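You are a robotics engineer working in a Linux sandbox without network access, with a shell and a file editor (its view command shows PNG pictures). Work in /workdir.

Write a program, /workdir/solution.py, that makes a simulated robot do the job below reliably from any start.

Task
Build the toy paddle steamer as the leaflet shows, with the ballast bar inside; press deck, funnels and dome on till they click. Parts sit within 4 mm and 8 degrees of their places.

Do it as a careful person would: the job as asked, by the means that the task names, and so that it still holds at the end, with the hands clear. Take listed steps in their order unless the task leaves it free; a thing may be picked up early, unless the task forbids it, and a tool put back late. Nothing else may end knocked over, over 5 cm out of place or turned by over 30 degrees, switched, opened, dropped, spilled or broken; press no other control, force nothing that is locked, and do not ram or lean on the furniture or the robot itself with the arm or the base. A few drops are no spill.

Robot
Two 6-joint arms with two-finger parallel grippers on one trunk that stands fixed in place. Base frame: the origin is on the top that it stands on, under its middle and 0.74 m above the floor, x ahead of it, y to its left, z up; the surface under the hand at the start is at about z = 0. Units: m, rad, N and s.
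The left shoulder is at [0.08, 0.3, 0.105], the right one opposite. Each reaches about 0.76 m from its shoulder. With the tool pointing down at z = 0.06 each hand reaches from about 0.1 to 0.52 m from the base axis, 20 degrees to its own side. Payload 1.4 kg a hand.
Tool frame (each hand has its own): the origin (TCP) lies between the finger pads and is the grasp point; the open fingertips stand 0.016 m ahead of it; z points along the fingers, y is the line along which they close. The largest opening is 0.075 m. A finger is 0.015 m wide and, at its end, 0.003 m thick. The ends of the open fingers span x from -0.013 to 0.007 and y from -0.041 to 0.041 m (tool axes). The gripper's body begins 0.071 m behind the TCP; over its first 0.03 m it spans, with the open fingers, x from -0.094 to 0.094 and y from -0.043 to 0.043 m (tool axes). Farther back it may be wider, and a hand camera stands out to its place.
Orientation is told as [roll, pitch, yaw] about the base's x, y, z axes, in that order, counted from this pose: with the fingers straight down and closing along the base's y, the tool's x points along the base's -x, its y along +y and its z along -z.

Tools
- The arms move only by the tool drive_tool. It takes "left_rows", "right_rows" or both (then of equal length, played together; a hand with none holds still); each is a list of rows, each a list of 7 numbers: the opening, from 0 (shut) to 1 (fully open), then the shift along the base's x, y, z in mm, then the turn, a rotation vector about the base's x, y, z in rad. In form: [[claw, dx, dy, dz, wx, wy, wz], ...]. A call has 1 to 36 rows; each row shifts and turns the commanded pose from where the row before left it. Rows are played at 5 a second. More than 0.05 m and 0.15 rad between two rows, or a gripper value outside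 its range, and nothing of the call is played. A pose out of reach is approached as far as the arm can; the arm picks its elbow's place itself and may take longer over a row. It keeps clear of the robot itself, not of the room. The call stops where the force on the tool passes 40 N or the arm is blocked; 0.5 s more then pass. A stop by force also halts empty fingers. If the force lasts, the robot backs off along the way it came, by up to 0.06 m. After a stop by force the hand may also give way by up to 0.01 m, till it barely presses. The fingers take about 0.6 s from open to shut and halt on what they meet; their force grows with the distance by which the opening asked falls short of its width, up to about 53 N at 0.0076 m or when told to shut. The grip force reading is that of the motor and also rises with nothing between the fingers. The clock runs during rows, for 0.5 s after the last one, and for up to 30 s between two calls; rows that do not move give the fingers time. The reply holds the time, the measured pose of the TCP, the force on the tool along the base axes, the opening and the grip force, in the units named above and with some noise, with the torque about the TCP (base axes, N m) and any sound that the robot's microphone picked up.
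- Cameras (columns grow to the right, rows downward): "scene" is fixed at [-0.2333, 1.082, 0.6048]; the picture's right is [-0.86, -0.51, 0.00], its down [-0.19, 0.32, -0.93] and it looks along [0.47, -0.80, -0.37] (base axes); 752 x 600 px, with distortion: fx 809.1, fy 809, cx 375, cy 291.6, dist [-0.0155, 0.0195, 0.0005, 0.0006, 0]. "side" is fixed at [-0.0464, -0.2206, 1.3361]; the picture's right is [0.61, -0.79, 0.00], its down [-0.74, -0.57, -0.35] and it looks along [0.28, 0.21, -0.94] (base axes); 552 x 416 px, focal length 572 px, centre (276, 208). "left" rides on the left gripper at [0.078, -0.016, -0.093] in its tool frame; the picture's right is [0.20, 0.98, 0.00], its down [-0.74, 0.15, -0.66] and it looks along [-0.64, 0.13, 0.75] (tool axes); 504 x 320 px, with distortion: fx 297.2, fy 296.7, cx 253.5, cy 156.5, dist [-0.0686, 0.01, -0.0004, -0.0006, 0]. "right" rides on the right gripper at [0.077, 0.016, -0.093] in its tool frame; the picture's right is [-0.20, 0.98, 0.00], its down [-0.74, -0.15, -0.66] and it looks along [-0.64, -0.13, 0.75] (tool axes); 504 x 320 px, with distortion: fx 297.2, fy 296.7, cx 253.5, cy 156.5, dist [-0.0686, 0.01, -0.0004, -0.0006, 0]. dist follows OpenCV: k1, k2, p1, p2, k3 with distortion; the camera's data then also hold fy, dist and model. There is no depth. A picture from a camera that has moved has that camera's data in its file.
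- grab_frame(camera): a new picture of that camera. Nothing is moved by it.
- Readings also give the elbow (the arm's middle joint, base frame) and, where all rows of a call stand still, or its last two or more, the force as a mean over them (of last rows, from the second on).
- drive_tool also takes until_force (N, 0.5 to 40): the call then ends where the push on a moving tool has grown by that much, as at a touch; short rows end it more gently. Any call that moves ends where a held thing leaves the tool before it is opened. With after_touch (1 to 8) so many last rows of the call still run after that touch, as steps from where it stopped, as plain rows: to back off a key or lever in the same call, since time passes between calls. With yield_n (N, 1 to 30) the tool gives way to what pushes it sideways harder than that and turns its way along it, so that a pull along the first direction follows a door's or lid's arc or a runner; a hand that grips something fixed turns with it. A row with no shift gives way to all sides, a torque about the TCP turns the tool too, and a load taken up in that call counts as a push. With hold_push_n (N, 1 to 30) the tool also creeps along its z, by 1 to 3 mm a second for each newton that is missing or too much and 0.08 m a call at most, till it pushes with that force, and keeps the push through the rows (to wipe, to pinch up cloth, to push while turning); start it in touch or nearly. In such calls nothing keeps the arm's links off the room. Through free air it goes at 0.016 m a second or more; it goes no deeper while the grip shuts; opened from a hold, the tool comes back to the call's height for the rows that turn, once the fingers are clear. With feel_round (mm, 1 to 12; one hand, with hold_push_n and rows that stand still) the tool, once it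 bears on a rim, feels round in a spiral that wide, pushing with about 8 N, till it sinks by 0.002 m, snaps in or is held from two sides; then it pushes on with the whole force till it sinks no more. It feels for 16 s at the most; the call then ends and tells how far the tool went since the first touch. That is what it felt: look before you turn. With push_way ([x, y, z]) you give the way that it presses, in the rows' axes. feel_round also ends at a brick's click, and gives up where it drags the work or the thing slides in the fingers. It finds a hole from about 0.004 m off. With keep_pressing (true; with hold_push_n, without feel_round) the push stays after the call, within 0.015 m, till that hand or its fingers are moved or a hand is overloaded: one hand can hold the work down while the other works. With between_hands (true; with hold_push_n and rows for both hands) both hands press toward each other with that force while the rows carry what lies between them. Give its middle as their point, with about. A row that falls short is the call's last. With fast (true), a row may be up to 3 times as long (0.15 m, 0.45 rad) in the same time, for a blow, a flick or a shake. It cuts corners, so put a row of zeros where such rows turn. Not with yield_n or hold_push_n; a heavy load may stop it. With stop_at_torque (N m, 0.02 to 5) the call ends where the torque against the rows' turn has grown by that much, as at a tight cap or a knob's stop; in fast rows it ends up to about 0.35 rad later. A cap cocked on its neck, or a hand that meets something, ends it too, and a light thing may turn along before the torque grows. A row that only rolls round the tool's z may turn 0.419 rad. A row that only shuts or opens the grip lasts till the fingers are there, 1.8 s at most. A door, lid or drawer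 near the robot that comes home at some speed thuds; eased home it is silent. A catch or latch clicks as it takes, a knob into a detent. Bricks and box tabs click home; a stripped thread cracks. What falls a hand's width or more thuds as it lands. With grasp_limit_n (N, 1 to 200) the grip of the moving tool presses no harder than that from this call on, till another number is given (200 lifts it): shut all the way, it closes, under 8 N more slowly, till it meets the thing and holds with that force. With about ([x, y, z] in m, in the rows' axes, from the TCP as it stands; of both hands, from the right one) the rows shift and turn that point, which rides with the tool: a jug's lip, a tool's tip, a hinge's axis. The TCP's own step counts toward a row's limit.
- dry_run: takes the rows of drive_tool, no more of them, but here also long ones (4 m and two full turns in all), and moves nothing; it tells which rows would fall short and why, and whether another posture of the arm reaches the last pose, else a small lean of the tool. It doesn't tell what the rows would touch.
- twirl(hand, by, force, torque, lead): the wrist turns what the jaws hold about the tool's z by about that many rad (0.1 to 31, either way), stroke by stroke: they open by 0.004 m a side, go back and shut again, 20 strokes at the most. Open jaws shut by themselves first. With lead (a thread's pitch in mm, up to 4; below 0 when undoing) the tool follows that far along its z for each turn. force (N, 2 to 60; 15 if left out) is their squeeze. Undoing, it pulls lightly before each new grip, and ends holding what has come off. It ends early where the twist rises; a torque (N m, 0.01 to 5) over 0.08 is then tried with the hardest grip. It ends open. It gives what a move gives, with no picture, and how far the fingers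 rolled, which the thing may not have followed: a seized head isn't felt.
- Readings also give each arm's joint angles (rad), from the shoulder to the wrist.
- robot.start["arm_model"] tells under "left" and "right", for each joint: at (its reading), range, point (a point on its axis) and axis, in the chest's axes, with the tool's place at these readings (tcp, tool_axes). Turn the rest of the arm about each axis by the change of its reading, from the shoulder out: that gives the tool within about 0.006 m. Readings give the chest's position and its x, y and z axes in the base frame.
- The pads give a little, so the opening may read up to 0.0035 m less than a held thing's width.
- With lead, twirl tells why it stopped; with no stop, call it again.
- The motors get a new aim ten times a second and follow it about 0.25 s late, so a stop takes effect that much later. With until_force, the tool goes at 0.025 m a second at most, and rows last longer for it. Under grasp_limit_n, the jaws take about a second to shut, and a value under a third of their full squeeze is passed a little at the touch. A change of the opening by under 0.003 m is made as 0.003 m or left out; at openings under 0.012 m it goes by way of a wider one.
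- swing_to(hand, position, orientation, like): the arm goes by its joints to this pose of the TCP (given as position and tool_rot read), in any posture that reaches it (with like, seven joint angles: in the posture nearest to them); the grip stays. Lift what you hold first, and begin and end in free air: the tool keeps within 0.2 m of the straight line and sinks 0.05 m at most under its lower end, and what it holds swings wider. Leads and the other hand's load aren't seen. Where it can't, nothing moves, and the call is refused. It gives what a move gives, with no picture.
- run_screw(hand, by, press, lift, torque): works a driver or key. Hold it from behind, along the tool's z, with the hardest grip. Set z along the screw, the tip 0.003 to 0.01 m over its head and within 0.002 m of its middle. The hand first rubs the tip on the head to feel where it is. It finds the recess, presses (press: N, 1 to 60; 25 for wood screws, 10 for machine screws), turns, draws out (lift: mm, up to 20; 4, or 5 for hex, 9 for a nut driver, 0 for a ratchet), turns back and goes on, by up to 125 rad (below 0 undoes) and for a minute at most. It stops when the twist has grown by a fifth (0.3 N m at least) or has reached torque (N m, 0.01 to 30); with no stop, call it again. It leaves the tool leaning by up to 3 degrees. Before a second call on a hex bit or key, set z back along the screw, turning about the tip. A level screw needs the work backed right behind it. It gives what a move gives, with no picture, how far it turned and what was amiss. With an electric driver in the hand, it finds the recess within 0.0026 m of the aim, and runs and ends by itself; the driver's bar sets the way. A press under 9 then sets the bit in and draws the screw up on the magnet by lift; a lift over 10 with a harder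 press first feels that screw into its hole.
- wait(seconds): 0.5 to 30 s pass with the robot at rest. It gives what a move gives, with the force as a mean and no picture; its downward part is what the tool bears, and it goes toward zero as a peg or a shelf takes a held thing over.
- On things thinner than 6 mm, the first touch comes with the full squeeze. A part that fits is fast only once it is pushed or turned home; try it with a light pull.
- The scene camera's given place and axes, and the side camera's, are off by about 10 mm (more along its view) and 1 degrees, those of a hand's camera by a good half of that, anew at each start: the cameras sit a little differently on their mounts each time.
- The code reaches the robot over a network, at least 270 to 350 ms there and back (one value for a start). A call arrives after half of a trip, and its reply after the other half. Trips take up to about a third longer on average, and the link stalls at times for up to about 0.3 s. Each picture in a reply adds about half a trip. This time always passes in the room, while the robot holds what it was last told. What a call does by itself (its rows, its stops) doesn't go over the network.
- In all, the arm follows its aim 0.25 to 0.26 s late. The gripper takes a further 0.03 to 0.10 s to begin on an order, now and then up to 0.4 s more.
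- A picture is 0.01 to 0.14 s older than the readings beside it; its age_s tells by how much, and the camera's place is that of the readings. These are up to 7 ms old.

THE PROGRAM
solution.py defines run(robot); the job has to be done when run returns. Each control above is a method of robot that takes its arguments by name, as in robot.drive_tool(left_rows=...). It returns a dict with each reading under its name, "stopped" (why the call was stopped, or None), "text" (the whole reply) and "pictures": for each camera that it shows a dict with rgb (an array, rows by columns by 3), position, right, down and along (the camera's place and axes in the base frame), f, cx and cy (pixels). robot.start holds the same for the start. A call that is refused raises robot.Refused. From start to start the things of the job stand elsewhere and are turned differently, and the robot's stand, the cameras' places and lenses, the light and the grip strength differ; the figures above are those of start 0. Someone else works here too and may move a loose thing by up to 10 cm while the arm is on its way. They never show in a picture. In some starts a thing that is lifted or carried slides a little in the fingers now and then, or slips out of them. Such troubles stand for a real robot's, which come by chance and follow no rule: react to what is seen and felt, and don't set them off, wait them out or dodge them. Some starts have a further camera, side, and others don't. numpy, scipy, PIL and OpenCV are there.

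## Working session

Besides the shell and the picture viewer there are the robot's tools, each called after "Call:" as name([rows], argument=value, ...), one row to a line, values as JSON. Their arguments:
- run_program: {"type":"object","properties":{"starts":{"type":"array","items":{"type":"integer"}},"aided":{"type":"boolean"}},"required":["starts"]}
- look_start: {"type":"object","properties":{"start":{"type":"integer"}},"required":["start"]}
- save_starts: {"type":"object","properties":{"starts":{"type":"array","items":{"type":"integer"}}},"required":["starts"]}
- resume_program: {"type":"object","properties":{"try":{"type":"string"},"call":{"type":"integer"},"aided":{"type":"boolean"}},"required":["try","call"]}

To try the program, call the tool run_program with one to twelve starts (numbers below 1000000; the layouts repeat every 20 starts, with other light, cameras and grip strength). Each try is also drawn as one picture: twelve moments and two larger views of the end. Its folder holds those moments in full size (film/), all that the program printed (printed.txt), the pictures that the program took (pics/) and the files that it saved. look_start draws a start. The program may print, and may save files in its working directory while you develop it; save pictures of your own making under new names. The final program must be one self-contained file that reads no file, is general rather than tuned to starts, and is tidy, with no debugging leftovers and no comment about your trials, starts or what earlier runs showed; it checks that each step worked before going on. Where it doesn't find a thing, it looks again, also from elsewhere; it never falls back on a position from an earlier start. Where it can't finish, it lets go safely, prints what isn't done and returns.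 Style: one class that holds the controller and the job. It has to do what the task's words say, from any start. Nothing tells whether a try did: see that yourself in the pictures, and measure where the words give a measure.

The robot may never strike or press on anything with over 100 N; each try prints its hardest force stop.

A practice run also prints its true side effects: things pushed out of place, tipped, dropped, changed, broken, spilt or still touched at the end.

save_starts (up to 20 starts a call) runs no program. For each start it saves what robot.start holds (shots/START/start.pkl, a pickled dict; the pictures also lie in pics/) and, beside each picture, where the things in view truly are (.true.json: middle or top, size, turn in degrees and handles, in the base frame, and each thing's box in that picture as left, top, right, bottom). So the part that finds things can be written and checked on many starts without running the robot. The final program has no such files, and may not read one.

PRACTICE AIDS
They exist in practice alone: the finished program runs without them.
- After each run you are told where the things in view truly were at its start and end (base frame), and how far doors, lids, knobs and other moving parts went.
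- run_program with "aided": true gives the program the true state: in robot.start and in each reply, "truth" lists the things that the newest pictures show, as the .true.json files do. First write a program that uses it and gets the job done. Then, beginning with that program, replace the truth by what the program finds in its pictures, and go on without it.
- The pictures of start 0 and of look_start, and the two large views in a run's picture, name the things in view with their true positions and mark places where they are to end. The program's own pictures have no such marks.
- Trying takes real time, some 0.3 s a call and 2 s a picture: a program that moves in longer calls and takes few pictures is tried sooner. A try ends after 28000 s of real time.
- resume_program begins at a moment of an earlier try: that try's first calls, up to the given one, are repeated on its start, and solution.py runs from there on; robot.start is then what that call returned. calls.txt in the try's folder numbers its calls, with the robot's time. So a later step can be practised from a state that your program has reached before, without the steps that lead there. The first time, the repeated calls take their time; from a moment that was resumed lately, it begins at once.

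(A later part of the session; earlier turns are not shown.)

Call:
run_program(starts=[21,23,26,27,29,30,31,33,34,37], aided=true)

```text
start 21: the program ran to its end; ended at 72 s after 32 calls; force stops 0; side effects: none; picture: runs/008_start21/film.png
truly, at the start (base frame, m): ballast bar middle [0.411, 0.377, 0.017], turned 155.0 degrees; paddle wheel middle [0.22, 0.329, 0.036], turned -90.0 degrees; toy cabin middle [0.189, 0.443, 0.023], turned 118.0 degrees; cabin roof middle [0.415, -0.07, 0.03], turned -90.0 degrees; toy wheelhouse middle [0.284, -0.193, 0.028], turned 83.0 degrees; toy lifebuoy middle [0.152, -0.229, 0.01], turned 20.0 degrees; toy barrel middle [0.342, -0.203, 0.022], turned 156.0 degrees; toy mast middle [0.225, -0.06, 0.049], turned -90.0 degrees; toy deck middle [0.454, 0.451, 0.04], turned 175.0 degrees; toy funnel middle [0.397, 0.026, 0.02], turned 37.0 degrees; toy funnel middle [0.437, 0.145, 0.02], turned -95.0 degrees; wheelhouse dome middle [0.461, -0.237, 0.016], turned 97.0 degrees; grey work board middle [0.315, 0.13, 0.02], turned -90.0 degrees; toy hull middle [0.295, 0.131, 0.037], turned -90.0 degrees; paddle steamer leaflet middle [0.573, 0.107, 0.133], turned -90.0 degrees; yellow t-shirt middle [0.274, 0.664, 0.032], its own corners (two of the hem, then the upper outer ends) [[0.185, 0.656, 0.002], [0.259, 0.669, 0.001], [0.318, 0.566, 0.001], [0.215, 0.74, 0.001]], the middle of its top edge [0.361, 0.641, 0.002], 22% lying open
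truly, at the end (base frame, m): ballast bar middle [0.411, 0.377, 0.017], turned 155.0 degrees; paddle wheel middle [0.22, 0.329, 0.036], turned -90.0 degrees; toy cabin middle [0.189, 0.443, 0.023], turned 118.0 degrees; cabin roof middle [0.415, -0.07, 0.03], turned -90.0 degrees; toy wheelhouse middle [0.284, -0.193, 0.028], turned 83.0 degrees; toy lifebuoy middle [0.152, -0.229, 0.01], turned 20.0 degrees; toy barrel middle [0.342, -0.203, 0.022], turned 156.0 degrees; toy mast middle [0.225, -0.06, 0.049], turned -90.0 degrees; toy deck middle [0.454, 0.451, 0.04], turned 175.0 degrees; toy funnel middle [0.397, 0.026, 0.02], turned 37.0 degrees; toy funnel middle [0.437, 0.145, 0.02], turned -95.0 degrees; wheelhouse dome middle [0.461, -0.237, 0.016], turned 97.0 degrees; grey work board middle [0.315, 0.13, 0.02], turned -90.0 degrees; toy hull middle [0.295, 0.131, 0.037], turned -90.0 degrees; yellow t-shirt middle [0.274, 0.664, 0.032], its own corners (two of the hem, then the upper outer ends) [[0.185, 0.656, 0.002], [0.259, 0.669, 0.001], [0.318, 0.566, 0.001], [0.215, 0.74, 0.001]], the middle of its top edge [0.361, 0.641, 0.002], 22% lying open; paddle steamer leaflet middle [0.573, 0.107, 0.133], turned -90.0 degrees
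1798957820 68

start 23: the program ran to its end; ended at 71 s after 32 calls; force stops 0; side effects: none; picture: runs/008_start23/film.png
truly, at the start (base frame, m): ballast bar middle [0.312, 0.344, 0.016], turned 25.0 degrees; paddle wheel middle [0.22, 0.179, 0.036], turned -90.0 degrees; toy cabin middle [0.315, 0.25, 0.023], turned -90.0 degrees; cabin roof middle [0.415, -0.22, 0.03], turned -90.0 degrees; toy wheelhouse middle [0.166, -0.291, 0.028], turned 31.0 degrees; toy lifebuoy middle [0.249, -0.385, 0.012], turned 143.0 degrees; toy barrel middle [0.162, -0.409, 0.01], turned 173.0 degrees; toy mast middle [0.225, -0.21, 0.049], turned -90.0 degrees; toy deck middle [0.415, 0.215, 0.04], turned -90.0 degrees; toy funnel middle [0.359, 0.009, 0.02], turned 88.0 degrees; toy funnel middle [0.403, 0.022, 0.02], turned -28.0 degrees; wheelhouse dome middle [0.471, -0.33, 0.016], turned 110.0 degrees; yellow t-shirt middle [0.274, 0.514, 0.032], its own corners (two of the hem, then the upper outer ends) [[0.185, 0.506, 0.002], [0.259, 0.519, 0.001], [0.318, 0.416, 0.001], [0.215, 0.59, 0.001]], the middle of its top edge [0.361, 0.491, 0.002], 22% lying open; toy hull middle [0.295, -0.019, 0.037], turned -90.0 degrees; brown work board middle [0.502, -0.14, -0.087], turned -90.0 degrees; grey work board middle [0.315, -0.02, 0.02], turned -90.0 degrees
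truly, at the end (base frame, m): ballast bar middle [0.312, 0.344, 0.016], turned 25.0 degrees; paddle wheel middle [0.22, 0.179, 0.036], turned -90.0 degrees; toy cabin middle [0.315, 0.25, 0.023], turned -90.0 degrees; cabin roof middle [0.415, -0.22, 0.03], turned -90.0 degrees; toy wheelhouse middle [0.166, -0.291, 0.028], turned 31.0 degrees; toy lifebuoy middle [0.249, -0.385, 0.012], turned 143.0 degrees; toy barrel middle [0.162, -0.409, 0.01], turned 173.0 degrees; toy mast middle [0.225, -0.21, 0.049], turned -90.0 degrees; toy deck middle [0.415, 0.215, 0.04], turned -90.0 degrees; toy funnel middle [0.359, 0.009, 0.02], turned 88.0 degrees; toy funnel middle [0.403, 0.022, 0.02], turned -28.0 degrees; wheelhouse dome middle [0.471, -0.33, 0.016], turned 110.0 degrees; yellow t-shirt middle [0.274, 0.514, 0.032], its own corners (two of the hem, then the upper outer ends) [[0.185, 0.506, 0.002], [0.259, 0.519, 0.001], [0.318, 0.416, 0.001], [0.215, 0.59, 0.001]], the middle of its top edge [0.361, 0.491, 0.002], 22% lying open; toy hull middle [0.295, -0.019, 0.037], turned -90.0 degrees; grey work board middle [0.315, -0.02, 0.02], turned -90.0 degrees
1798957799 68

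start 26: the program ran to its end; ended at 73 s after 32 calls; force stops 0; side effects: none; picture: runs/008_start26/film.png
truly, at the start (base frame, m): ballast bar middle [0.423, 0.18, 0.017], turned 98.0 degrees; paddle wheel middle [0.22, 0.179, 0.036], turned -90.0 degrees; toy cabin middle [0.148, 0.295, 0.02], turned 99.0 degrees; cabin roof middle [0.415, -0.22, 0.03], turned -90.0 degrees; toy wheelhouse middle [0.434, -0.403, 0.023], turned -104.0 degrees; toy lifebuoy middle [0.179, -0.354, 0.014], turned -147.0 degrees; toy barrel middle [0.176, 0.066, 0.022], turned -75.0 degrees; toy mast middle [0.225, -0.21, 0.049], turned -90.0 degrees; toy deck middle [0.332, 0.279, 0.04], turned 112.0 degrees; toy funnel middle [0.369, 0.073, 0.02], turned 53.0 degrees; toy funnel middle [0.364, -0.104, 0.02], turned -97.0 degrees; wheelhouse dome middle [0.322, -0.376, 0.018], turned 167.0 degrees; yellow t-shirt middle [0.274, 0.514, 0.032], its own corners (two of the hem, then the upper outer ends) [[0.185, 0.506, 0.002], [0.259, 0.519, 0.001], [0.318, 0.416, 0.001], [0.215, 0.59, 0.001]], the middle of its top edge [0.361, 0.491, 0.002], 22% lying open; toy hull middle [0.295, -0.019, 0.037], turned -90.0 degrees; brown work board middle [0.502, -0.14, -0.087], turned -90.0 degrees; grey work board middle [0.315, -0.02, 0.02], turned -90.0 degrees
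truly, at the end (base frame, m): ballast bar middle [0.423, 0.18, 0.017], turned 98.0 degrees; paddle wheel middle [0.22, 0.179, 0.036], turned -90.0 degrees; toy cabin middle [0.148, 0.295, 0.02], turned 99.0 degrees; cabin roof middle [0.415, -0.22, 0.03], turned -90.0 degrees; toy wheelhouse middle [0.434, -0.403, 0.023], turned -104.0 degrees; toy lifebuoy middle [0.179, -0.354, 0.014], turned -147.0 degrees; toy barrel middle [0.176, 0.066, 0.022], turned -75.0 degrees; toy mast middle [0.225, -0.21, 0.049], turned -90.0 degrees; toy deck middle [0.332, 0.279, 0.04], turned 112.0 degrees; toy funnel middle [0.369, 0.073, 0.02], turned 53.0 degrees; toy funnel middle [0.364, -0.104, 0.02], turned -97.0 degrees; wheelhouse dome middle [0.322, -0.376, 0.018], turned 167.0 degrees; yellow t-shirt middle [0.274, 0.514, 0.032], its own corners (two of the hem, then the upper outer ends) [[0.185, 0.506, 0.002], [0.259, 0.519, 0.001], [0.318, 0.416, 0.001], [0.215, 0.59, 0.001]], the middle of its top edge [0.361, 0.491, 0.002], 22% lying open; toy hull middle [0.295, -0.019, 0.037], turned -90.0 degrees; grey work board middle [0.315, -0.02, 0.02], turned -90.0 degrees
1798957796 70

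start 27: the program ran to its end; ended at 74 s after 32 calls; force stops 0; side effects: none; picture: runs/008_start27/film.png
truly, at the start (base frame, m): ballast bar middle [0.195, 0.387, 0.01], turned 99.0 degrees; paddle wheel middle [0.27, 0.229, 0.036], turned -90.0 degrees; toy cabin middle [0.474, 0.26, 0.023], turned 99.0 degrees; cabin roof middle [0.465, -0.17, 0.03], turned -90.0 degrees; toy wheelhouse middle [0.195, -0.179, 0.023], turned -169.0 degrees; toy lifebuoy middle [0.379, -0.338, 0.011], turned -13.0 degrees; toy barrel middle [0.292, -0.299, 0.022], turned 124.0 degrees; toy mast middle [0.275, -0.16, 0.049], turned -90.0 degrees; toy deck middle [0.201, 0.096, 0.038], turned -46.0 degrees; toy funnel middle [0.464, -0.02, 0.02], turned 169.0 degrees; toy funnel middle [0.334, -0.264, 0.02], turned -63.0 degrees; wheelhouse dome middle [0.503, -0.298, 0.018], turned 5.0 degrees; grey work board middle [0.365, 0.03, 0.02], turned -90.0 degrees; yellow t-shirt middle [0.324, 0.564, 0.032], its own corners (two of the hem, then the upper outer ends) [[0.235, 0.556, 0.002], [0.309, 0.569, 0.001], [0.368, 0.466, 0.001], [0.265, 0.64, 0.001]], the middle of its top edge [0.411, 0.541, 0.002], 22% lying open; toy hull middle [0.345, 0.031, 0.037], turned -90.0 degrees; paddle steamer leaflet middle [0.624, -0.035, 0.133], turned -90.0 degrees
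truly, at the end (base frame, m): ballast bar middle [0.195, 0.387, 0.01], turned 99.0 degrees; paddle wheel middle [0.27, 0.229, 0.036], turned -90.0 degrees; toy cabin middle [0.474, 0.26, 0.023], turned 99.0 degrees; cabin roof middle [0.465, -0.17, 0.03], turned -90.0 degrees; toy wheelhouse middle [0.195, -0.179, 0.023], turned -169.0 degrees; toy lifebuoy middle [0.379, -0.338, 0.011], turned -13.0 degrees; toy barrel middle [0.292, -0.299, 0.022], turned 124.0 degrees; toy mast middle [0.275, -0.16, 0.049], turned -90.0 degrees; toy deck middle [0.201, 0.096, 0.038], turned -46.0 degrees; toy funnel middle [0.464, -0.02, 0.02], turned 169.0 degrees; toy funnel middle [0.334, -0.264, 0.02], turned -63.0 degrees; wheelhouse dome middle [0.503, -0.298, 0.018], turned 5.0 degrees; yellow t-shirt middle [0.324, 0.564, 0.032], its own corners (two of the hem, then the upper outer ends) [[0.235, 0.556, 0.002], [0.309, 0.569, 0.001], [0.368, 0.466, 0.001], [0.265, 0.64, 0.001]], the middle of its top edge [0.411, 0.541, 0.002], 22% lying open; grey work board middle [0.365, 0.03, 0.02], turned -90.0 degrees; toy hull middle [0.345, 0.031, 0.037], turned -90.0 degrees
1798957780 72

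start 29: the program ran to its end; ended at 70 s after 32 calls; force stops 0; side effects: none; picture: runs/008_start29/film.png
truly, at the start (base frame, m): ballast bar middle [0.232, 0.13, 0.017], turned 19.0 degrees; paddle wheel middle [0.27, 0.229, 0.036], turned -90.0 degrees; toy cabin middle [0.311, 0.341, 0.023], turned 51.0 degrees; cabin roof middle [0.465, -0.17, 0.03], turned -90.0 degrees; toy wheelhouse middle [0.533, -0.33, 0.024], turned 38.0 degrees; toy lifebuoy middle [0.207, -0.339, 0.01], turned 18.0 degrees; toy barrel middle [0.232, -0.226, 0.022], turned -141.0 degrees; toy mast middle [0.275, -0.16, 0.049], turned -90.0 degrees; toy deck middle [0.438, 0.258, 0.04], turned 81.0 degrees; toy funnel middle [0.555, -0.227, 0.011], turned 103.0 degrees; toy funnel middle [0.454, -0.018, 0.02], turned -133.0 degrees; wheelhouse dome middle [0.285, -0.281, 0.018], turned -32.0 degrees; grey work board middle [0.365, 0.03, 0.02], turned -90.0 degrees; yellow t-shirt middle [0.324, 0.564, 0.032], its own corners (two of the hem, then the upper outer ends) [[0.235, 0.556, 0.002], [0.309, 0.569, 0.001], [0.368, 0.466, 0.001], [0.265, 0.64, 0.001]], the middle of its top edge [0.411, 0.541, 0.002], 22% lying open; toy hull middle [0.345, 0.031, 0.037], turned -90.0 degrees; paddle steamer leaflet middle [0.615, 0.03, 0.133], turned -90.0 degrees
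truly, at the end (base frame, m): ballast bar middle [0.232, 0.13, 0.017], turned 19.0 degrees; paddle wheel middle [0.27, 0.229, 0.036], turned -90.0 degrees; toy cabin middle [0.311, 0.341, 0.023], turned 51.0 degrees; cabin roof middle [0.465, -0.17, 0.03], turned -90.0 degrees; toy wheelhouse middle [0.533, -0.33, 0.024], turned 38.0 degrees; toy lifebuoy middle [0.207, -0.339, 0.01], turned 18.0 degrees; toy barrel middle [0.232, -0.226, 0.022], turned -141.0 degrees; toy mast middle [0.275, -0.16, 0.049], turned -90.0 degrees; toy deck middle [0.438, 0.258, 0.04], turned 81.0 degrees; toy funnel middle [0.555, -0.227, 0.011], turned 103.0 degrees; toy funnel middle [0.454, -0.018, 0.02], turned -133.0 degrees; wheelhouse dome middle [0.285, -0.281, 0.018], turned -32.0 degrees; yellow t-shirt middle [0.324, 0.564, 0.032], its own corners (two of the hem, then the upper outer ends) [[0.235, 0.556, 0.002], [0.309, 0.569, 0.001], [0.368, 0.466, 0.001], [0.265, 0.64, 0.001]], the middle of its top edge [0.411, 0.541, 0.002], 22% lying open; grey work board middle [0.365, 0.03, 0.02], turned -90.0 degrees; toy hull middle [0.345, 0.031, 0.037], turned -90.0 degrees
1798957797 68

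start 30: the program ran to its end; ended at 72 s after 32 calls; force stops 0; side effects: none; picture: runs/008_start30/film.png
truly, at the start (base frame, m): ballast bar middle [0.236, 0.444, 0.017], turned -80.0 degrees; paddle wheel middle [0.27, 0.329, 0.036], turned -90.0 degrees; toy cabin middle [0.339, 0.444, 0.023], turned 89.0 degrees; cabin roof middle [0.465, -0.07, 0.03], turned -90.0 degrees; toy wheelhouse middle [0.32, -0.177, 0.028], turned -138.0 degrees; toy lifebuoy middle [0.211, -0.241, 0.01], turned -94.0 degrees; toy barrel middle [0.204, -0.172, 0.013], turned -84.0 degrees; toy mast middle [0.275, -0.06, 0.049], turned -90.0 degrees; toy deck middle [0.48, 0.434, 0.04], turned -166.0 degrees; toy funnel middle [0.323, -0.067, 0.02], turned 135.0 degrees; toy funnel middle [0.479, 0.021, 0.02], turned 148.0 degrees; wheelhouse dome middle [0.461, -0.241, 0.015], turned 70.0 degrees; grey work board middle [0.365, 0.13, 0.02], turned -90.0 degrees; toy hull middle [0.345, 0.131, 0.037], turned -90.0 degrees; paddle steamer leaflet middle [0.619, 0.109, 0.133], turned -91.0 degrees; yellow t-shirt middle [0.324, 0.664, 0.032], its own corners (two of the hem, then the upper outer ends) [[0.235, 0.656, 0.002], [0.309, 0.669, 0.001], [0.368, 0.566, 0.001], [0.265, 0.74, 0.001]], the middle of its top edge [0.411, 0.641, 0.002], 22% lying open
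truly, at the end (base frame, m): ballast bar middle [0.236, 0.444, 0.017], turned -80.0 degrees; paddle wheel middle [0.27, 0.329, 0.036], turned -90.0 degrees; toy cabin middle [0.339, 0.444, 0.023], turned 89.0 degrees; cabin roof middle [0.465, -0.07, 0.03], turned -90.0 degrees; toy wheelhouse middle [0.32, -0.177, 0.028], turned -138.0 degrees; toy lifebuoy middle [0.211, -0.241, 0.01], turned -94.0 degrees; toy barrel middle [0.204, -0.172, 0.013], turned -84.0 degrees; toy mast middle [0.275, -0.06, 0.049], turned -90.0 degrees; toy deck middle [0.48, 0.434, 0.04], turned -166.0 degrees; toy funnel middle [0.323, -0.067, 0.02], turned 135.0 degrees; toy funnel middle [0.479, 0.021, 0.02], turned 148.0 degrees; wheelhouse dome middle [0.461, -0.241, 0.015], turned 70.0 degrees; toy hull middle [0.345, 0.131, 0.037], turned -90.0 degrees; grey work board middle [0.365, 0.13, 0.02], turned -90.0 degrees; yellow t-shirt middle [0.324, 0.664, 0.032], its own corners (two of the hem, then the upper outer ends) [[0.235, 0.656, 0.002], [0.309, 0.669, 0.001], [0.368, 0.566, 0.001], [0.265, 0.74, 0.001]], the middle of its top edge [0.411, 0.641, 0.002], 22% lying open; paddle steamer leaflet middle [0.619, 0.109, 0.133], turned -91.0 degrees
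1798957779 69

start 31: the program ran to its end; ended at 71 s after 32 calls; force stops 0; side effects: none; picture: runs/008_start31/film.png
truly, at the start (base frame, m): ballast bar middle [0.268, 0.213, 0.017], turned -96.0 degrees; paddle wheel middle [0.22, 0.129, 0.036], turned -90.0 degrees; toy cabin middle [0.158, 0.019, 0.022], turned -120.0 degrees; cabin roof middle [0.415, -0.27, 0.03], turned -90.0 degrees; toy wheelhouse middle [0.461, -0.452, 0.019], turned -163.0 degrees; toy lifebuoy middle [0.15, -0.416, 0.01], turned 22.0 degrees; toy barrel middle [0.394, -0.443, 0.013], turned 153.0 degrees; toy mast middle [0.225, -0.26, 0.049], turned -90.0 degrees; toy deck middle [0.422, 0.244, 0.04], turned 105.0 degrees; toy funnel middle [0.37, -0.14, 0.02], turned 121.0 degrees; toy funnel middle [0.383, -0.097, 0.02], turned 153.0 degrees; wheelhouse dome middle [0.236, -0.408, 0.018], turned -26.0 degrees; yellow t-shirt middle [0.274, 0.464, 0.032], its own corners (two of the hem, then the upper outer ends) [[0.185, 0.456, 0.002], [0.259, 0.469, 0.001], [0.318, 0.366, 0.001], [0.215, 0.54, 0.001]], the middle of its top edge [0.361, 0.441, 0.002], 22% lying open; toy hull middle [0.295, -0.069, 0.037], turned -90.0 degrees; grey work board middle [0.315, -0.07, 0.02], turned -90.0 degrees; paddle steamer leaflet middle [0.565, -0.07, 0.133], turned -90.0 degrees
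truly, at the end (base frame, m): ballast bar middle [0.268, 0.213, 0.017], turned -96.0 degrees; paddle wheel middle [0.22, 0.129, 0.036], turned -90.0 degrees; toy cabin middle [0.158, 0.019, 0.022], turned -120.0 degrees; cabin roof middle [0.415, -0.27, 0.03], turned -90.0 degrees; toy wheelhouse middle [0.461, -0.452, 0.019], turned -163.0 degrees; toy lifebuoy middle [0.15, -0.416, 0.01], turned 22.0 degrees; toy barrel middle [0.394, -0.443, 0.013], turned 153.0 degrees; toy mast middle [0.225, -0.26, 0.049], turned -90.0 degrees; toy deck middle [0.422, 0.244, 0.04], turned 105.0 degrees; toy funnel middle [0.37, -0.14, 0.02], turned 121.0 degrees; toy funnel middle [0.383, -0.097, 0.02], turned 153.0 degrees; wheelhouse dome middle [0.236, -0.408, 0.018], turned -26.0 degrees; yellow t-shirt middle [0.274, 0.464, 0.032], its own corners (two of the hem, then the upper outer ends) [[0.185, 0.456, 0.002], [0.259, 0.469, 0.001], [0.318, 0.366, 0.001], [0.215, 0.54, 0.001]], the middle of its top edge [0.361, 0.441, 0.002], 22% lying open; toy hull middle [0.295, -0.069, 0.037], turned -90.0 degrees; grey work board middle [0.315, -0.07, 0.02], turned -90.0 degrees; paddle steamer leaflet middle [0.565, -0.07, 0.133], turned -90.0 degrees
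1798957780 68

start 33: the program ran to its end; ended at 72 s after 32 calls; force stops 0; side effects: none; picture: runs/008_start33/film.png
truly, at the start (base frame, m): ballast bar middle [0.263, 0.354, 0.017], turned -90.0 degrees; paddle wheel middle [0.27, 0.279, 0.036], turned -90.0 degrees; toy cabin middle [0.28, 0.437, 0.023], turned 177.0 degrees; cabin roof middle [0.465, -0.12, 0.03], turned -90.0 degrees; toy wheelhouse middle [0.202, -0.256, 0.025], turned 28.0 degrees; toy lifebuoy middle [0.321, -0.289, 0.011], turned 172.0 degrees; toy barrel middle [0.462, -0.313, 0.01], turned -174.0 degrees; toy mast middle [0.275, -0.11, 0.049], turned -90.0 degrees; toy deck middle [0.514, 0.403, 0.04], turned 8.0 degrees; toy funnel middle [0.424, 0.031, 0.02], turned 156.0 degrees; toy funnel middle [0.451, 0.139, 0.02], turned 157.0 degrees; wheelhouse dome middle [0.521, -0.224, 0.016], turned -81.0 degrees; grey work board middle [0.365, 0.08, 0.02], turned -90.0 degrees; toy hull middle [0.345, 0.081, 0.037], turned -90.0 degrees; paddle steamer leaflet middle [0.621, 0.07, 0.133], turned -91.0 degrees; yellow t-shirt middle [0.324, 0.614, 0.032], its own corners (two of the hem, then the upper outer ends) [[0.235, 0.606, 0.002], [0.309, 0.619, 0.001], [0.368, 0.516, 0.001], [0.265, 0.69, 0.001]], the middle of its top edge [0.411, 0.591, 0.002], 22% lying open
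truly, at the end (base frame, m): ballast bar middle [0.263, 0.354, 0.017], turned -90.0 degrees; paddle wheel middle [0.27, 0.279, 0.036], turned -90.0 degrees; toy cabin middle [0.28, 0.437, 0.023], turned 177.0 degrees; cabin roof middle [0.465, -0.12, 0.03], turned -90.0 degrees; toy wheelhouse middle [0.202, -0.256, 0.025], turned 28.0 degrees; toy lifebuoy middle [0.321, -0.289, 0.011], turned 172.0 degrees; toy barrel middle [0.462, -0.313, 0.01], turned -174.0 degrees; toy mast middle [0.275, -0.11, 0.049], turned -90.0 degrees; toy deck middle [0.514, 0.403, 0.04], turned 8.0 degrees; toy funnel middle [0.424, 0.031, 0.02], turned 156.0 degrees; toy funnel middle [0.451, 0.139, 0.02], turned 157.0 degrees; wheelhouse dome middle [0.521, -0.224, 0.016], turned -81.0 degrees; yellow t-shirt middle [0.324, 0.614, 0.032], its own corners (two of the hem, then the upper outer ends) [[0.235, 0.606, 0.002], [0.309, 0.619, 0.001], [0.368, 0.516, 0.001], [0.265, 0.69, 0.001]], the middle of its top edge [0.411, 0.591, 0.002], 22% lying open; grey work board middle [0.365, 0.08, 0.02], turned -90.0 degrees; toy hull middle [0.345, 0.081, 0.037], turned -90.0 degrees
1798957779 69

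start 34: the program ran to its end; ended at 71 s after 32 calls; force stops 0; side effects: none; picture: runs/008_start34/film.png
truly, at the start (base frame, m): ballast bar middle [0.208, 0.307, 0.015], turned 71.0 degrees; paddle wheel middle [0.27, 0.229, 0.036], turned -90.0 degrees; toy cabin middle [0.364, 0.347, 0.023], turned 1.0 degrees; cabin roof middle [0.465, -0.17, 0.03], turned -90.0 degrees; toy wheelhouse middle [0.349, -0.324, 0.028], turned -73.0 degrees; toy lifebuoy middle [0.212, -0.21, 0.013], turned 122.0 degrees; toy barrel middle [0.242, -0.278, 0.022], turned -147.0 degrees; toy mast middle [0.275, -0.16, 0.049], turned -90.0 degrees; toy deck middle [0.446, 0.206, 0.04], turned -100.0 degrees; toy funnel middle [0.498, -0.262, 0.02], turned 105.0 degrees; toy funnel middle [0.384, -0.161, 0.02], turned 75.0 degrees; wheelhouse dome middle [0.411, -0.272, 0.018], turned -166.0 degrees; grey work board middle [0.365, 0.03, 0.02], turned -90.0 degrees; paddle steamer leaflet middle [0.625, 0.103, 0.133], turned -90.0 degrees; yellow t-shirt middle [0.324, 0.564, 0.032], its own corners (two of the hem, then the upper outer ends) [[0.235, 0.556, 0.002], [0.309, 0.569, 0.001], [0.368, 0.466, 0.001], [0.265, 0.64, 0.001]], the middle of its top edge [0.411, 0.541, 0.002], 22% lying open; toy hull middle [0.345, 0.031, 0.037], turned -90.0 degrees
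truly, at the end (base frame, m): ballast bar middle [0.208, 0.307, 0.015], turned 71.0 degrees; paddle wheel middle [0.27, 0.229, 0.036], turned -90.0 degrees; toy cabin middle [0.364, 0.347, 0.023], turned 1.0 degrees; cabin roof middle [0.465, -0.17, 0.03], turned -90.0 degrees; toy wheelhouse middle [0.349, -0.324, 0.028], turned -73.0 degrees; toy lifebuoy middle [0.212, -0.21, 0.013], turned 122.0 degrees; toy barrel middle [0.242, -0.278, 0.022], turned -147.0 degrees; toy mast middle [0.275, -0.16, 0.049], turned -90.0 degrees; toy deck middle [0.446, 0.206, 0.04], turned -100.0 degrees; toy funnel middle [0.498, -0.262, 0.02], turned 105.0 degrees; toy funnel middle [0.384, -0.161, 0.02], turned 75.0 degrees; wheelhouse dome middle [0.411, -0.272, 0.018], turned -166.0 degrees; yellow t-shirt middle [0.324, 0.564, 0.032], its own corners (two of the hem, then the upper outer ends) [[0.235, 0.556, 0.002], [0.309, 0.569, 0.001], [0.368, 0.466, 0.001], [0.265, 0.64, 0.001]], the middle of its top edge [0.411, 0.541, 0.002], 22% lying open; grey work board middle [0.365, 0.03, 0.02], turned -90.0 degrees; toy hull middle [0.345, 0.031, 0.037], turned -90.0 degrees; paddle steamer leaflet middle [0.625, 0.103, 0.133], turned -90.0 degrees
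1798957821 66

start 37: the program ran to its end; ended at 71 s after 32 calls; force stops 0; side effects: none; picture: runs/008_start37/film.png
truly, at the start (base frame, m): ballast bar middle [0.159, 0.069, 0.016], turned 142.0 degrees; paddle wheel middle [0.22, 0.179, 0.036], turned -90.0 degrees; toy cabin middle [0.289, 0.314, 0.023], turned -117.0 degrees; cabin roof middle [0.415, -0.22, 0.03], turned -90.0 degrees; toy wheelhouse middle [0.27, -0.361, 0.028], turned -146.0 degrees; toy lifebuoy middle [0.172, -0.353, 0.014], turned -128.0 degrees; toy barrel middle [0.373, -0.377, 0.022], turned -20.0 degrees; toy mast middle [0.225, -0.21, 0.049], turned -90.0 degrees; toy deck middle [0.415, 0.215, 0.04], turned -90.0 degrees; toy funnel middle [0.495, -0.275, 0.011], turned -165.0 degrees; toy funnel middle [0.276, -0.294, 0.02], turned -151.0 degrees; wheelhouse dome middle [0.415, -0.33, 0.018], turned -90.0 degrees; yellow t-shirt middle [0.274, 0.514, 0.032], its own corners (two of the hem, then the upper outer ends) [[0.185, 0.506, 0.002], [0.259, 0.519, 0.001], [0.318, 0.416, 0.001], [0.215, 0.59, 0.001]], the middle of its top edge [0.361, 0.491, 0.002], 22% lying open; toy hull middle [0.295, -0.019, 0.037], turned -90.0 degrees; brown work board middle [0.502, -0.14, -0.087], turned -90.0 degrees; grey work board middle [0.315, -0.02, 0.02], turned -90.0 degrees
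truly, at the end (base frame, m): ballast bar middle [0.159, 0.069, 0.016], turned 142.0 degrees; paddle wheel middle [0.22, 0.179, 0.036], turned -90.0 degrees; toy cabin middle [0.289, 0.314, 0.023], turned -117.0 degrees; cabin roof middle [0.415, -0.22, 0.03], turned -90.0 degrees; toy wheelhouse middle [0.27, -0.361, 0.028], turned -146.0 degrees; toy lifebuoy middle [0.172, -0.353, 0.014], turned -128.0 degrees; toy barrel middle [0.373, -0.377, 0.022], turned -20.0 degrees; toy mast middle [0.225, -0.21, 0.049], turned -90.0 degrees; toy deck middle [0.415, 0.215, 0.04], turned -90.0 degrees; toy funnel middle [0.495, -0.275, 0.011], turned -165.0 degrees; toy funnel middle [0.276, -0.294, 0.02], turned -151.0 degrees; wheelhouse dome middle [0.415, -0.33, 0.018], turned -90.0 degrees; yellow t-shirt middle [0.274, 0.514, 0.032], its own corners (two of the hem, then the upper outer ends) [[0.185, 0.506, 0.002], [0.259, 0.519, 0.001], [0.318, 0.416, 0.001], [0.215, 0.59, 0.001]], the middle of its top edge [0.361, 0.491, 0.002], 22% lying open; toy hull middle [0.295, -0.019, 0.037], turned -90.0 degrees; grey work board middle [0.315, -0.02, 0.02], turned -90.0 degrees
1798957798 69
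```

```bash
cd /workdir && ls && ls src dev runs && cat dev/mk.sh && cat src/a_geo.py
```

```text
dev
pics
runs
shots
solution.py
src
start0
v
dev:
__pycache__
ba.pkl
ba.py
ba0.pkl
ba2.py
baview.py
boot.pkl
boot.py
core.py
drv.py
fing.pkl
fing0.py
fing1.py
k1.pkl
k1.py
k2.py
kin.py
kin0.py
lay.py
lay2.py
mk.sh
mod0.py
mont.py
show.py
sv.py
t1.py
t2.py
t3.py
t4.py
t5.py
vis0.py

runs:
002_start0
003_start0
003_start8
004_start0
005_start18
006_start0
007_start0
008_start21
008_start23
008_start26
008_start27
008_start29
008_start30
008_start31
008_start33
008_start34
008_start37

src:
a_geo.py
b_parts.py
#!/bin/sh
cd /workdir; cat src/[a-y]_*.py > dev/core.py
if [ "$1" = final ]; then cp dev/core.py solution.py; elif [ -n "$1" ]; then cat dev/core.py $1 > solution.py; fi
"""Builds the toy paddle steamer with two arms and their hand cameras.

Every part is known by a small solid model.  The models are matched to the pictures of the
hand cameras, and one Kalman filter holds both the poses of the parts and the errors of the
arms' readings.  For each part a planner picks the hand and the grasp, with a stop on the work
board if the part has to be turned over or round.  The part is lined up over its place by sight,
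lowered into it, pressed if it has to click, and looked at again before the next one is taken.
"""
from types import SimpleNamespace as Record

import cv2
import numpy as np
from numpy.lib.stride_tricks import sliding_window_view
from scipy.spatial import ConvexHull, cKDTree
from scipy.spatial.transform import Rotation

X, Y, Z = 0, 1, 2
MM = 0.001
HALF, QUARTER = np.pi, np.pi / 2


# ---------------------------------------------------------------------------------------------
# Rigid motions: 4 x 4 matrices, singly or in stacks
# ---------------------------------------------------------------------------------------------

def norm(v):
    return np.linalg.norm(v, axis=-1)


def unit(v):
    return v / (norm(v)[..., None] + 1e-12)


def turn(axis, angle):
    angle = np.asarray(angle, float)
    pose = np.zeros(angle.shape + (4, 4)) + np.eye(4)
    i, j = (axis + 1) % 3, (axis + 2) % 3
    pose[..., i, i] = pose[..., j, j] = np.cos(angle)
    pose[..., j, i] = np.sin(angle)
    pose[..., i, j] = -np.sin(angle)
    return pose


def shift(offset):
    offset = np.asarray(offset, float)
    pose = np.zeros(offset.shape[:-1] + (4, 4)) + np.eye(4)
    pose[..., :3, 3] = offset
    return pose


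def lifted(pose, height):
    return shift(np.multiply.outer(height, [0, 0, 1])) @ pose


def inverse(pose):
    return np.linalg.inv(pose)


def apply(pose, points):
    return points @ np.swapaxes(pose[..., :3, :3], -1, -2) + pose[..., None, :3, 3]


def point_of(pose, point):
    return pose[..., :3, :3] @ point + pose[..., :3, 3]


def motion(vector):
    """The pose for a shift and a rotation vector, given as six numbers."""
    vector = np.array(vector, float)
    pose = shift(vector[..., :3])
    pose[..., :3, :3] = Rotation.from_rotvec(vector[..., 3:]).as_matrix()
    return pose


def vector_of(pose):
    """The six numbers of a pose; undoes motion."""
    turned = Rotation.from_matrix(pose[..., :3, :3]).as_rotvec()
    return np.concatenate([pose[..., :3, 3], turned], axis=-1)


def swing(start, end):
    """The smallest rotation that takes one direction to another."""
    axis = np.cross(start, end)
    angle = np.arctan2(norm(axis), np.dot(start, end))
    if norm(axis) < 1e-9:
        axis = np.cross(start, np.eye(3)[np.argmin(np.abs(start))])
    return motion(np.r_[0, 0, 0, unit(axis) * angle])


def spread(frame, deviations):
    """The covariance of a pose whose six deviations are given in a frame fixed to it."""
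    axes = frame[:3, :3]
    carry = np.block([[axes, np.cross(frame[:3, 3], axes.T).T], [np.zeros((3, 3)), axes]])
    return carry @ np.diag(np.square(deviations)) @ carry.T


# ---------------------------------------------------------------------------------------------
# The arms
# ---------------------------------------------------------------------------------------------

SIDES = {"left": 1, "right": -1}
JOINT_LOW = np.array([-2.583, -1.535, 0.035, -1.535, 0.035, -2.059])
JOINT_HIGH = np.array([3.019, 2.059, 3.054, 1.535, 3.106, 2.059])
STIFFNESS = np.array([80, 80, 80, 10, 10, 10.0])          # N m / rad
FRICTION = np.array([8, 20, 15, 13, 15, 14]) * 0.001      # rad by which a joint trails its command
PARKED = np.array([-0.25, -0.2, 1.5, 1.35, 1.57, 0.0])
FULL_OPENING = 0.075
FINGERS_DOWN = turn(Y, HALF)


def forward(side, q):
    """The pose of the tool for joint angles."""
    q = np.moveaxis(q, -1, 0)
    return (shift([0.06, 0.3 * side, 0.105]) @ turn(Z, -side * q[0]) @ shift([0.02, 0, 0])
            @ turn(Y, q[1]) @ shift([0, 0, 0.264]) @ turn(Y, q[2]) @ shift([-0.06, 0, 0.245])
            @ turn(Y, q[3]) @ shift([0, 0, 0.0748]) @ turn(X, -side * (q[4] - QUARTER))
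            @ turn(Z, -side * q[5]) @ shift([0.044, 0, 0.1655]))


def backward(side, tool):
    """The joint angles for a pose of the tool; the elbow is left straight where it is too far."""
    wrist = point_of(tool, [-0.044, 0, -0.1655]) - [0.06, 0.3 * side, 0.105]
    heading = np.arctan2(wrist[..., 1], wrist[..., 0])
    hand = turn(Z, -heading) @ tool
    pitch = np.arctan2(hand[..., 0, 2], hand[..., 2, 2]) % (2 * np.pi)
    lean = -np.arcsin(np.clip(hand[..., 1, 2], -1, 1))
    roll = np.arctan2(hand[..., 1, 0], hand[..., 1, 1])
    out = norm(wrist[..., :2]) - 0.02 - 0.0748 * np.sin(pitch)
    up = wrist[..., 2] - 0.0748 * np.cos(pitch)
    upper, fore = 0.264, np.hypot(0.245, 0.06)
    bend = np.arccos(np.clip((out**2 + up**2 - upper**2 - fore**2) / (2 * upper * fore), -1, 1))
    shoulder = np.arctan2(out, up) - np.arctan2(fore * np.sin(bend), upper + fore * np.cos(bend))
    elbow = bend + np.arctan2(0.06, 0.245)
    return np.stack([-side * heading, shoulder, elbow, pitch - shoulder - elbow,
                     QUARTER - side * lean, -side * roll], axis=-1)


def joint_room(q):
    """How far the tightest joint is from the end of the range that is put to use."""
    low = np.maximum(JOINT_LOW, [-1.7, -1.0, 0.45, -1.0, 0.5, -9])
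    high = np.minimum(JOINT_HIGH, [1.7, 1.7, 2.9, 9, 2.64, 9])
    return np.minimum(q - low, high - q).min(axis=-1)


def tool_jacobian(side, q):
    """How the tool centre point moves with each joint (3 x 6)."""
    moved = forward(side, q + 1e-5 * np.eye(6))[:, :3, 3]
    return (moved - forward(side, q)[:3, 3]).T / 1e-5


def read_tool(reply, hand):
    pose = shift(reply[hand + "_position"])
    pose[:3, :3] = Rotation.from_euler("xyz", reply[hand + "_tool_rot"]).as_matrix()
    return pose @ FINGERS_DOWN


def read_camera(picture):
    pose = shift(picture["position"])
    axes = np.c_[picture["right"], picture["down"], picture["along"]]
    pose[:3, :3] = Rotation.from_matrix(axes).as_matrix()
    return pose


def hand_balls(opening):
    """Balls that cover the hand, in the tool frame: centres and radii, with a safety margin."""
    balls = []
    for z, thickness, margin, count in [(12.2, 2.7, 0, 4), (8.5, 3.4, 0, 4), (4, 4.2, 0, 5),
                                        (-2, 5.3, 0, 5), (-9, 6.6, 0.5, 5), (-18, 9.4, 1, 5),
                                        (-30, 14.4, 1.5, 5), (-45, 20.6, 2, 4), (-62, 27, 2, 4)]:
        radius = thickness / 2
        rear = -6.8 - 0.89 * (13.5 - z)
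        for x in np.linspace(rear + radius, 5.9 - radius, count):
            y = opening / 2 / MM + radius + margin
            balls += [(x, side * y, z, radius + margin) for side in (1, -1)]
    balls += [(x, y, -88, 24) for x in (-76, -44, -12) for y in (-25, 0, 25)]
    balls += [(-44, 0, -125, 42), (-44, 0, -170, 50), (78, 0, -100, 36), (35, 0, -115, 20)]
    balls = np.array(balls) * MM
    return balls[:, :3], balls[:, 3]
```

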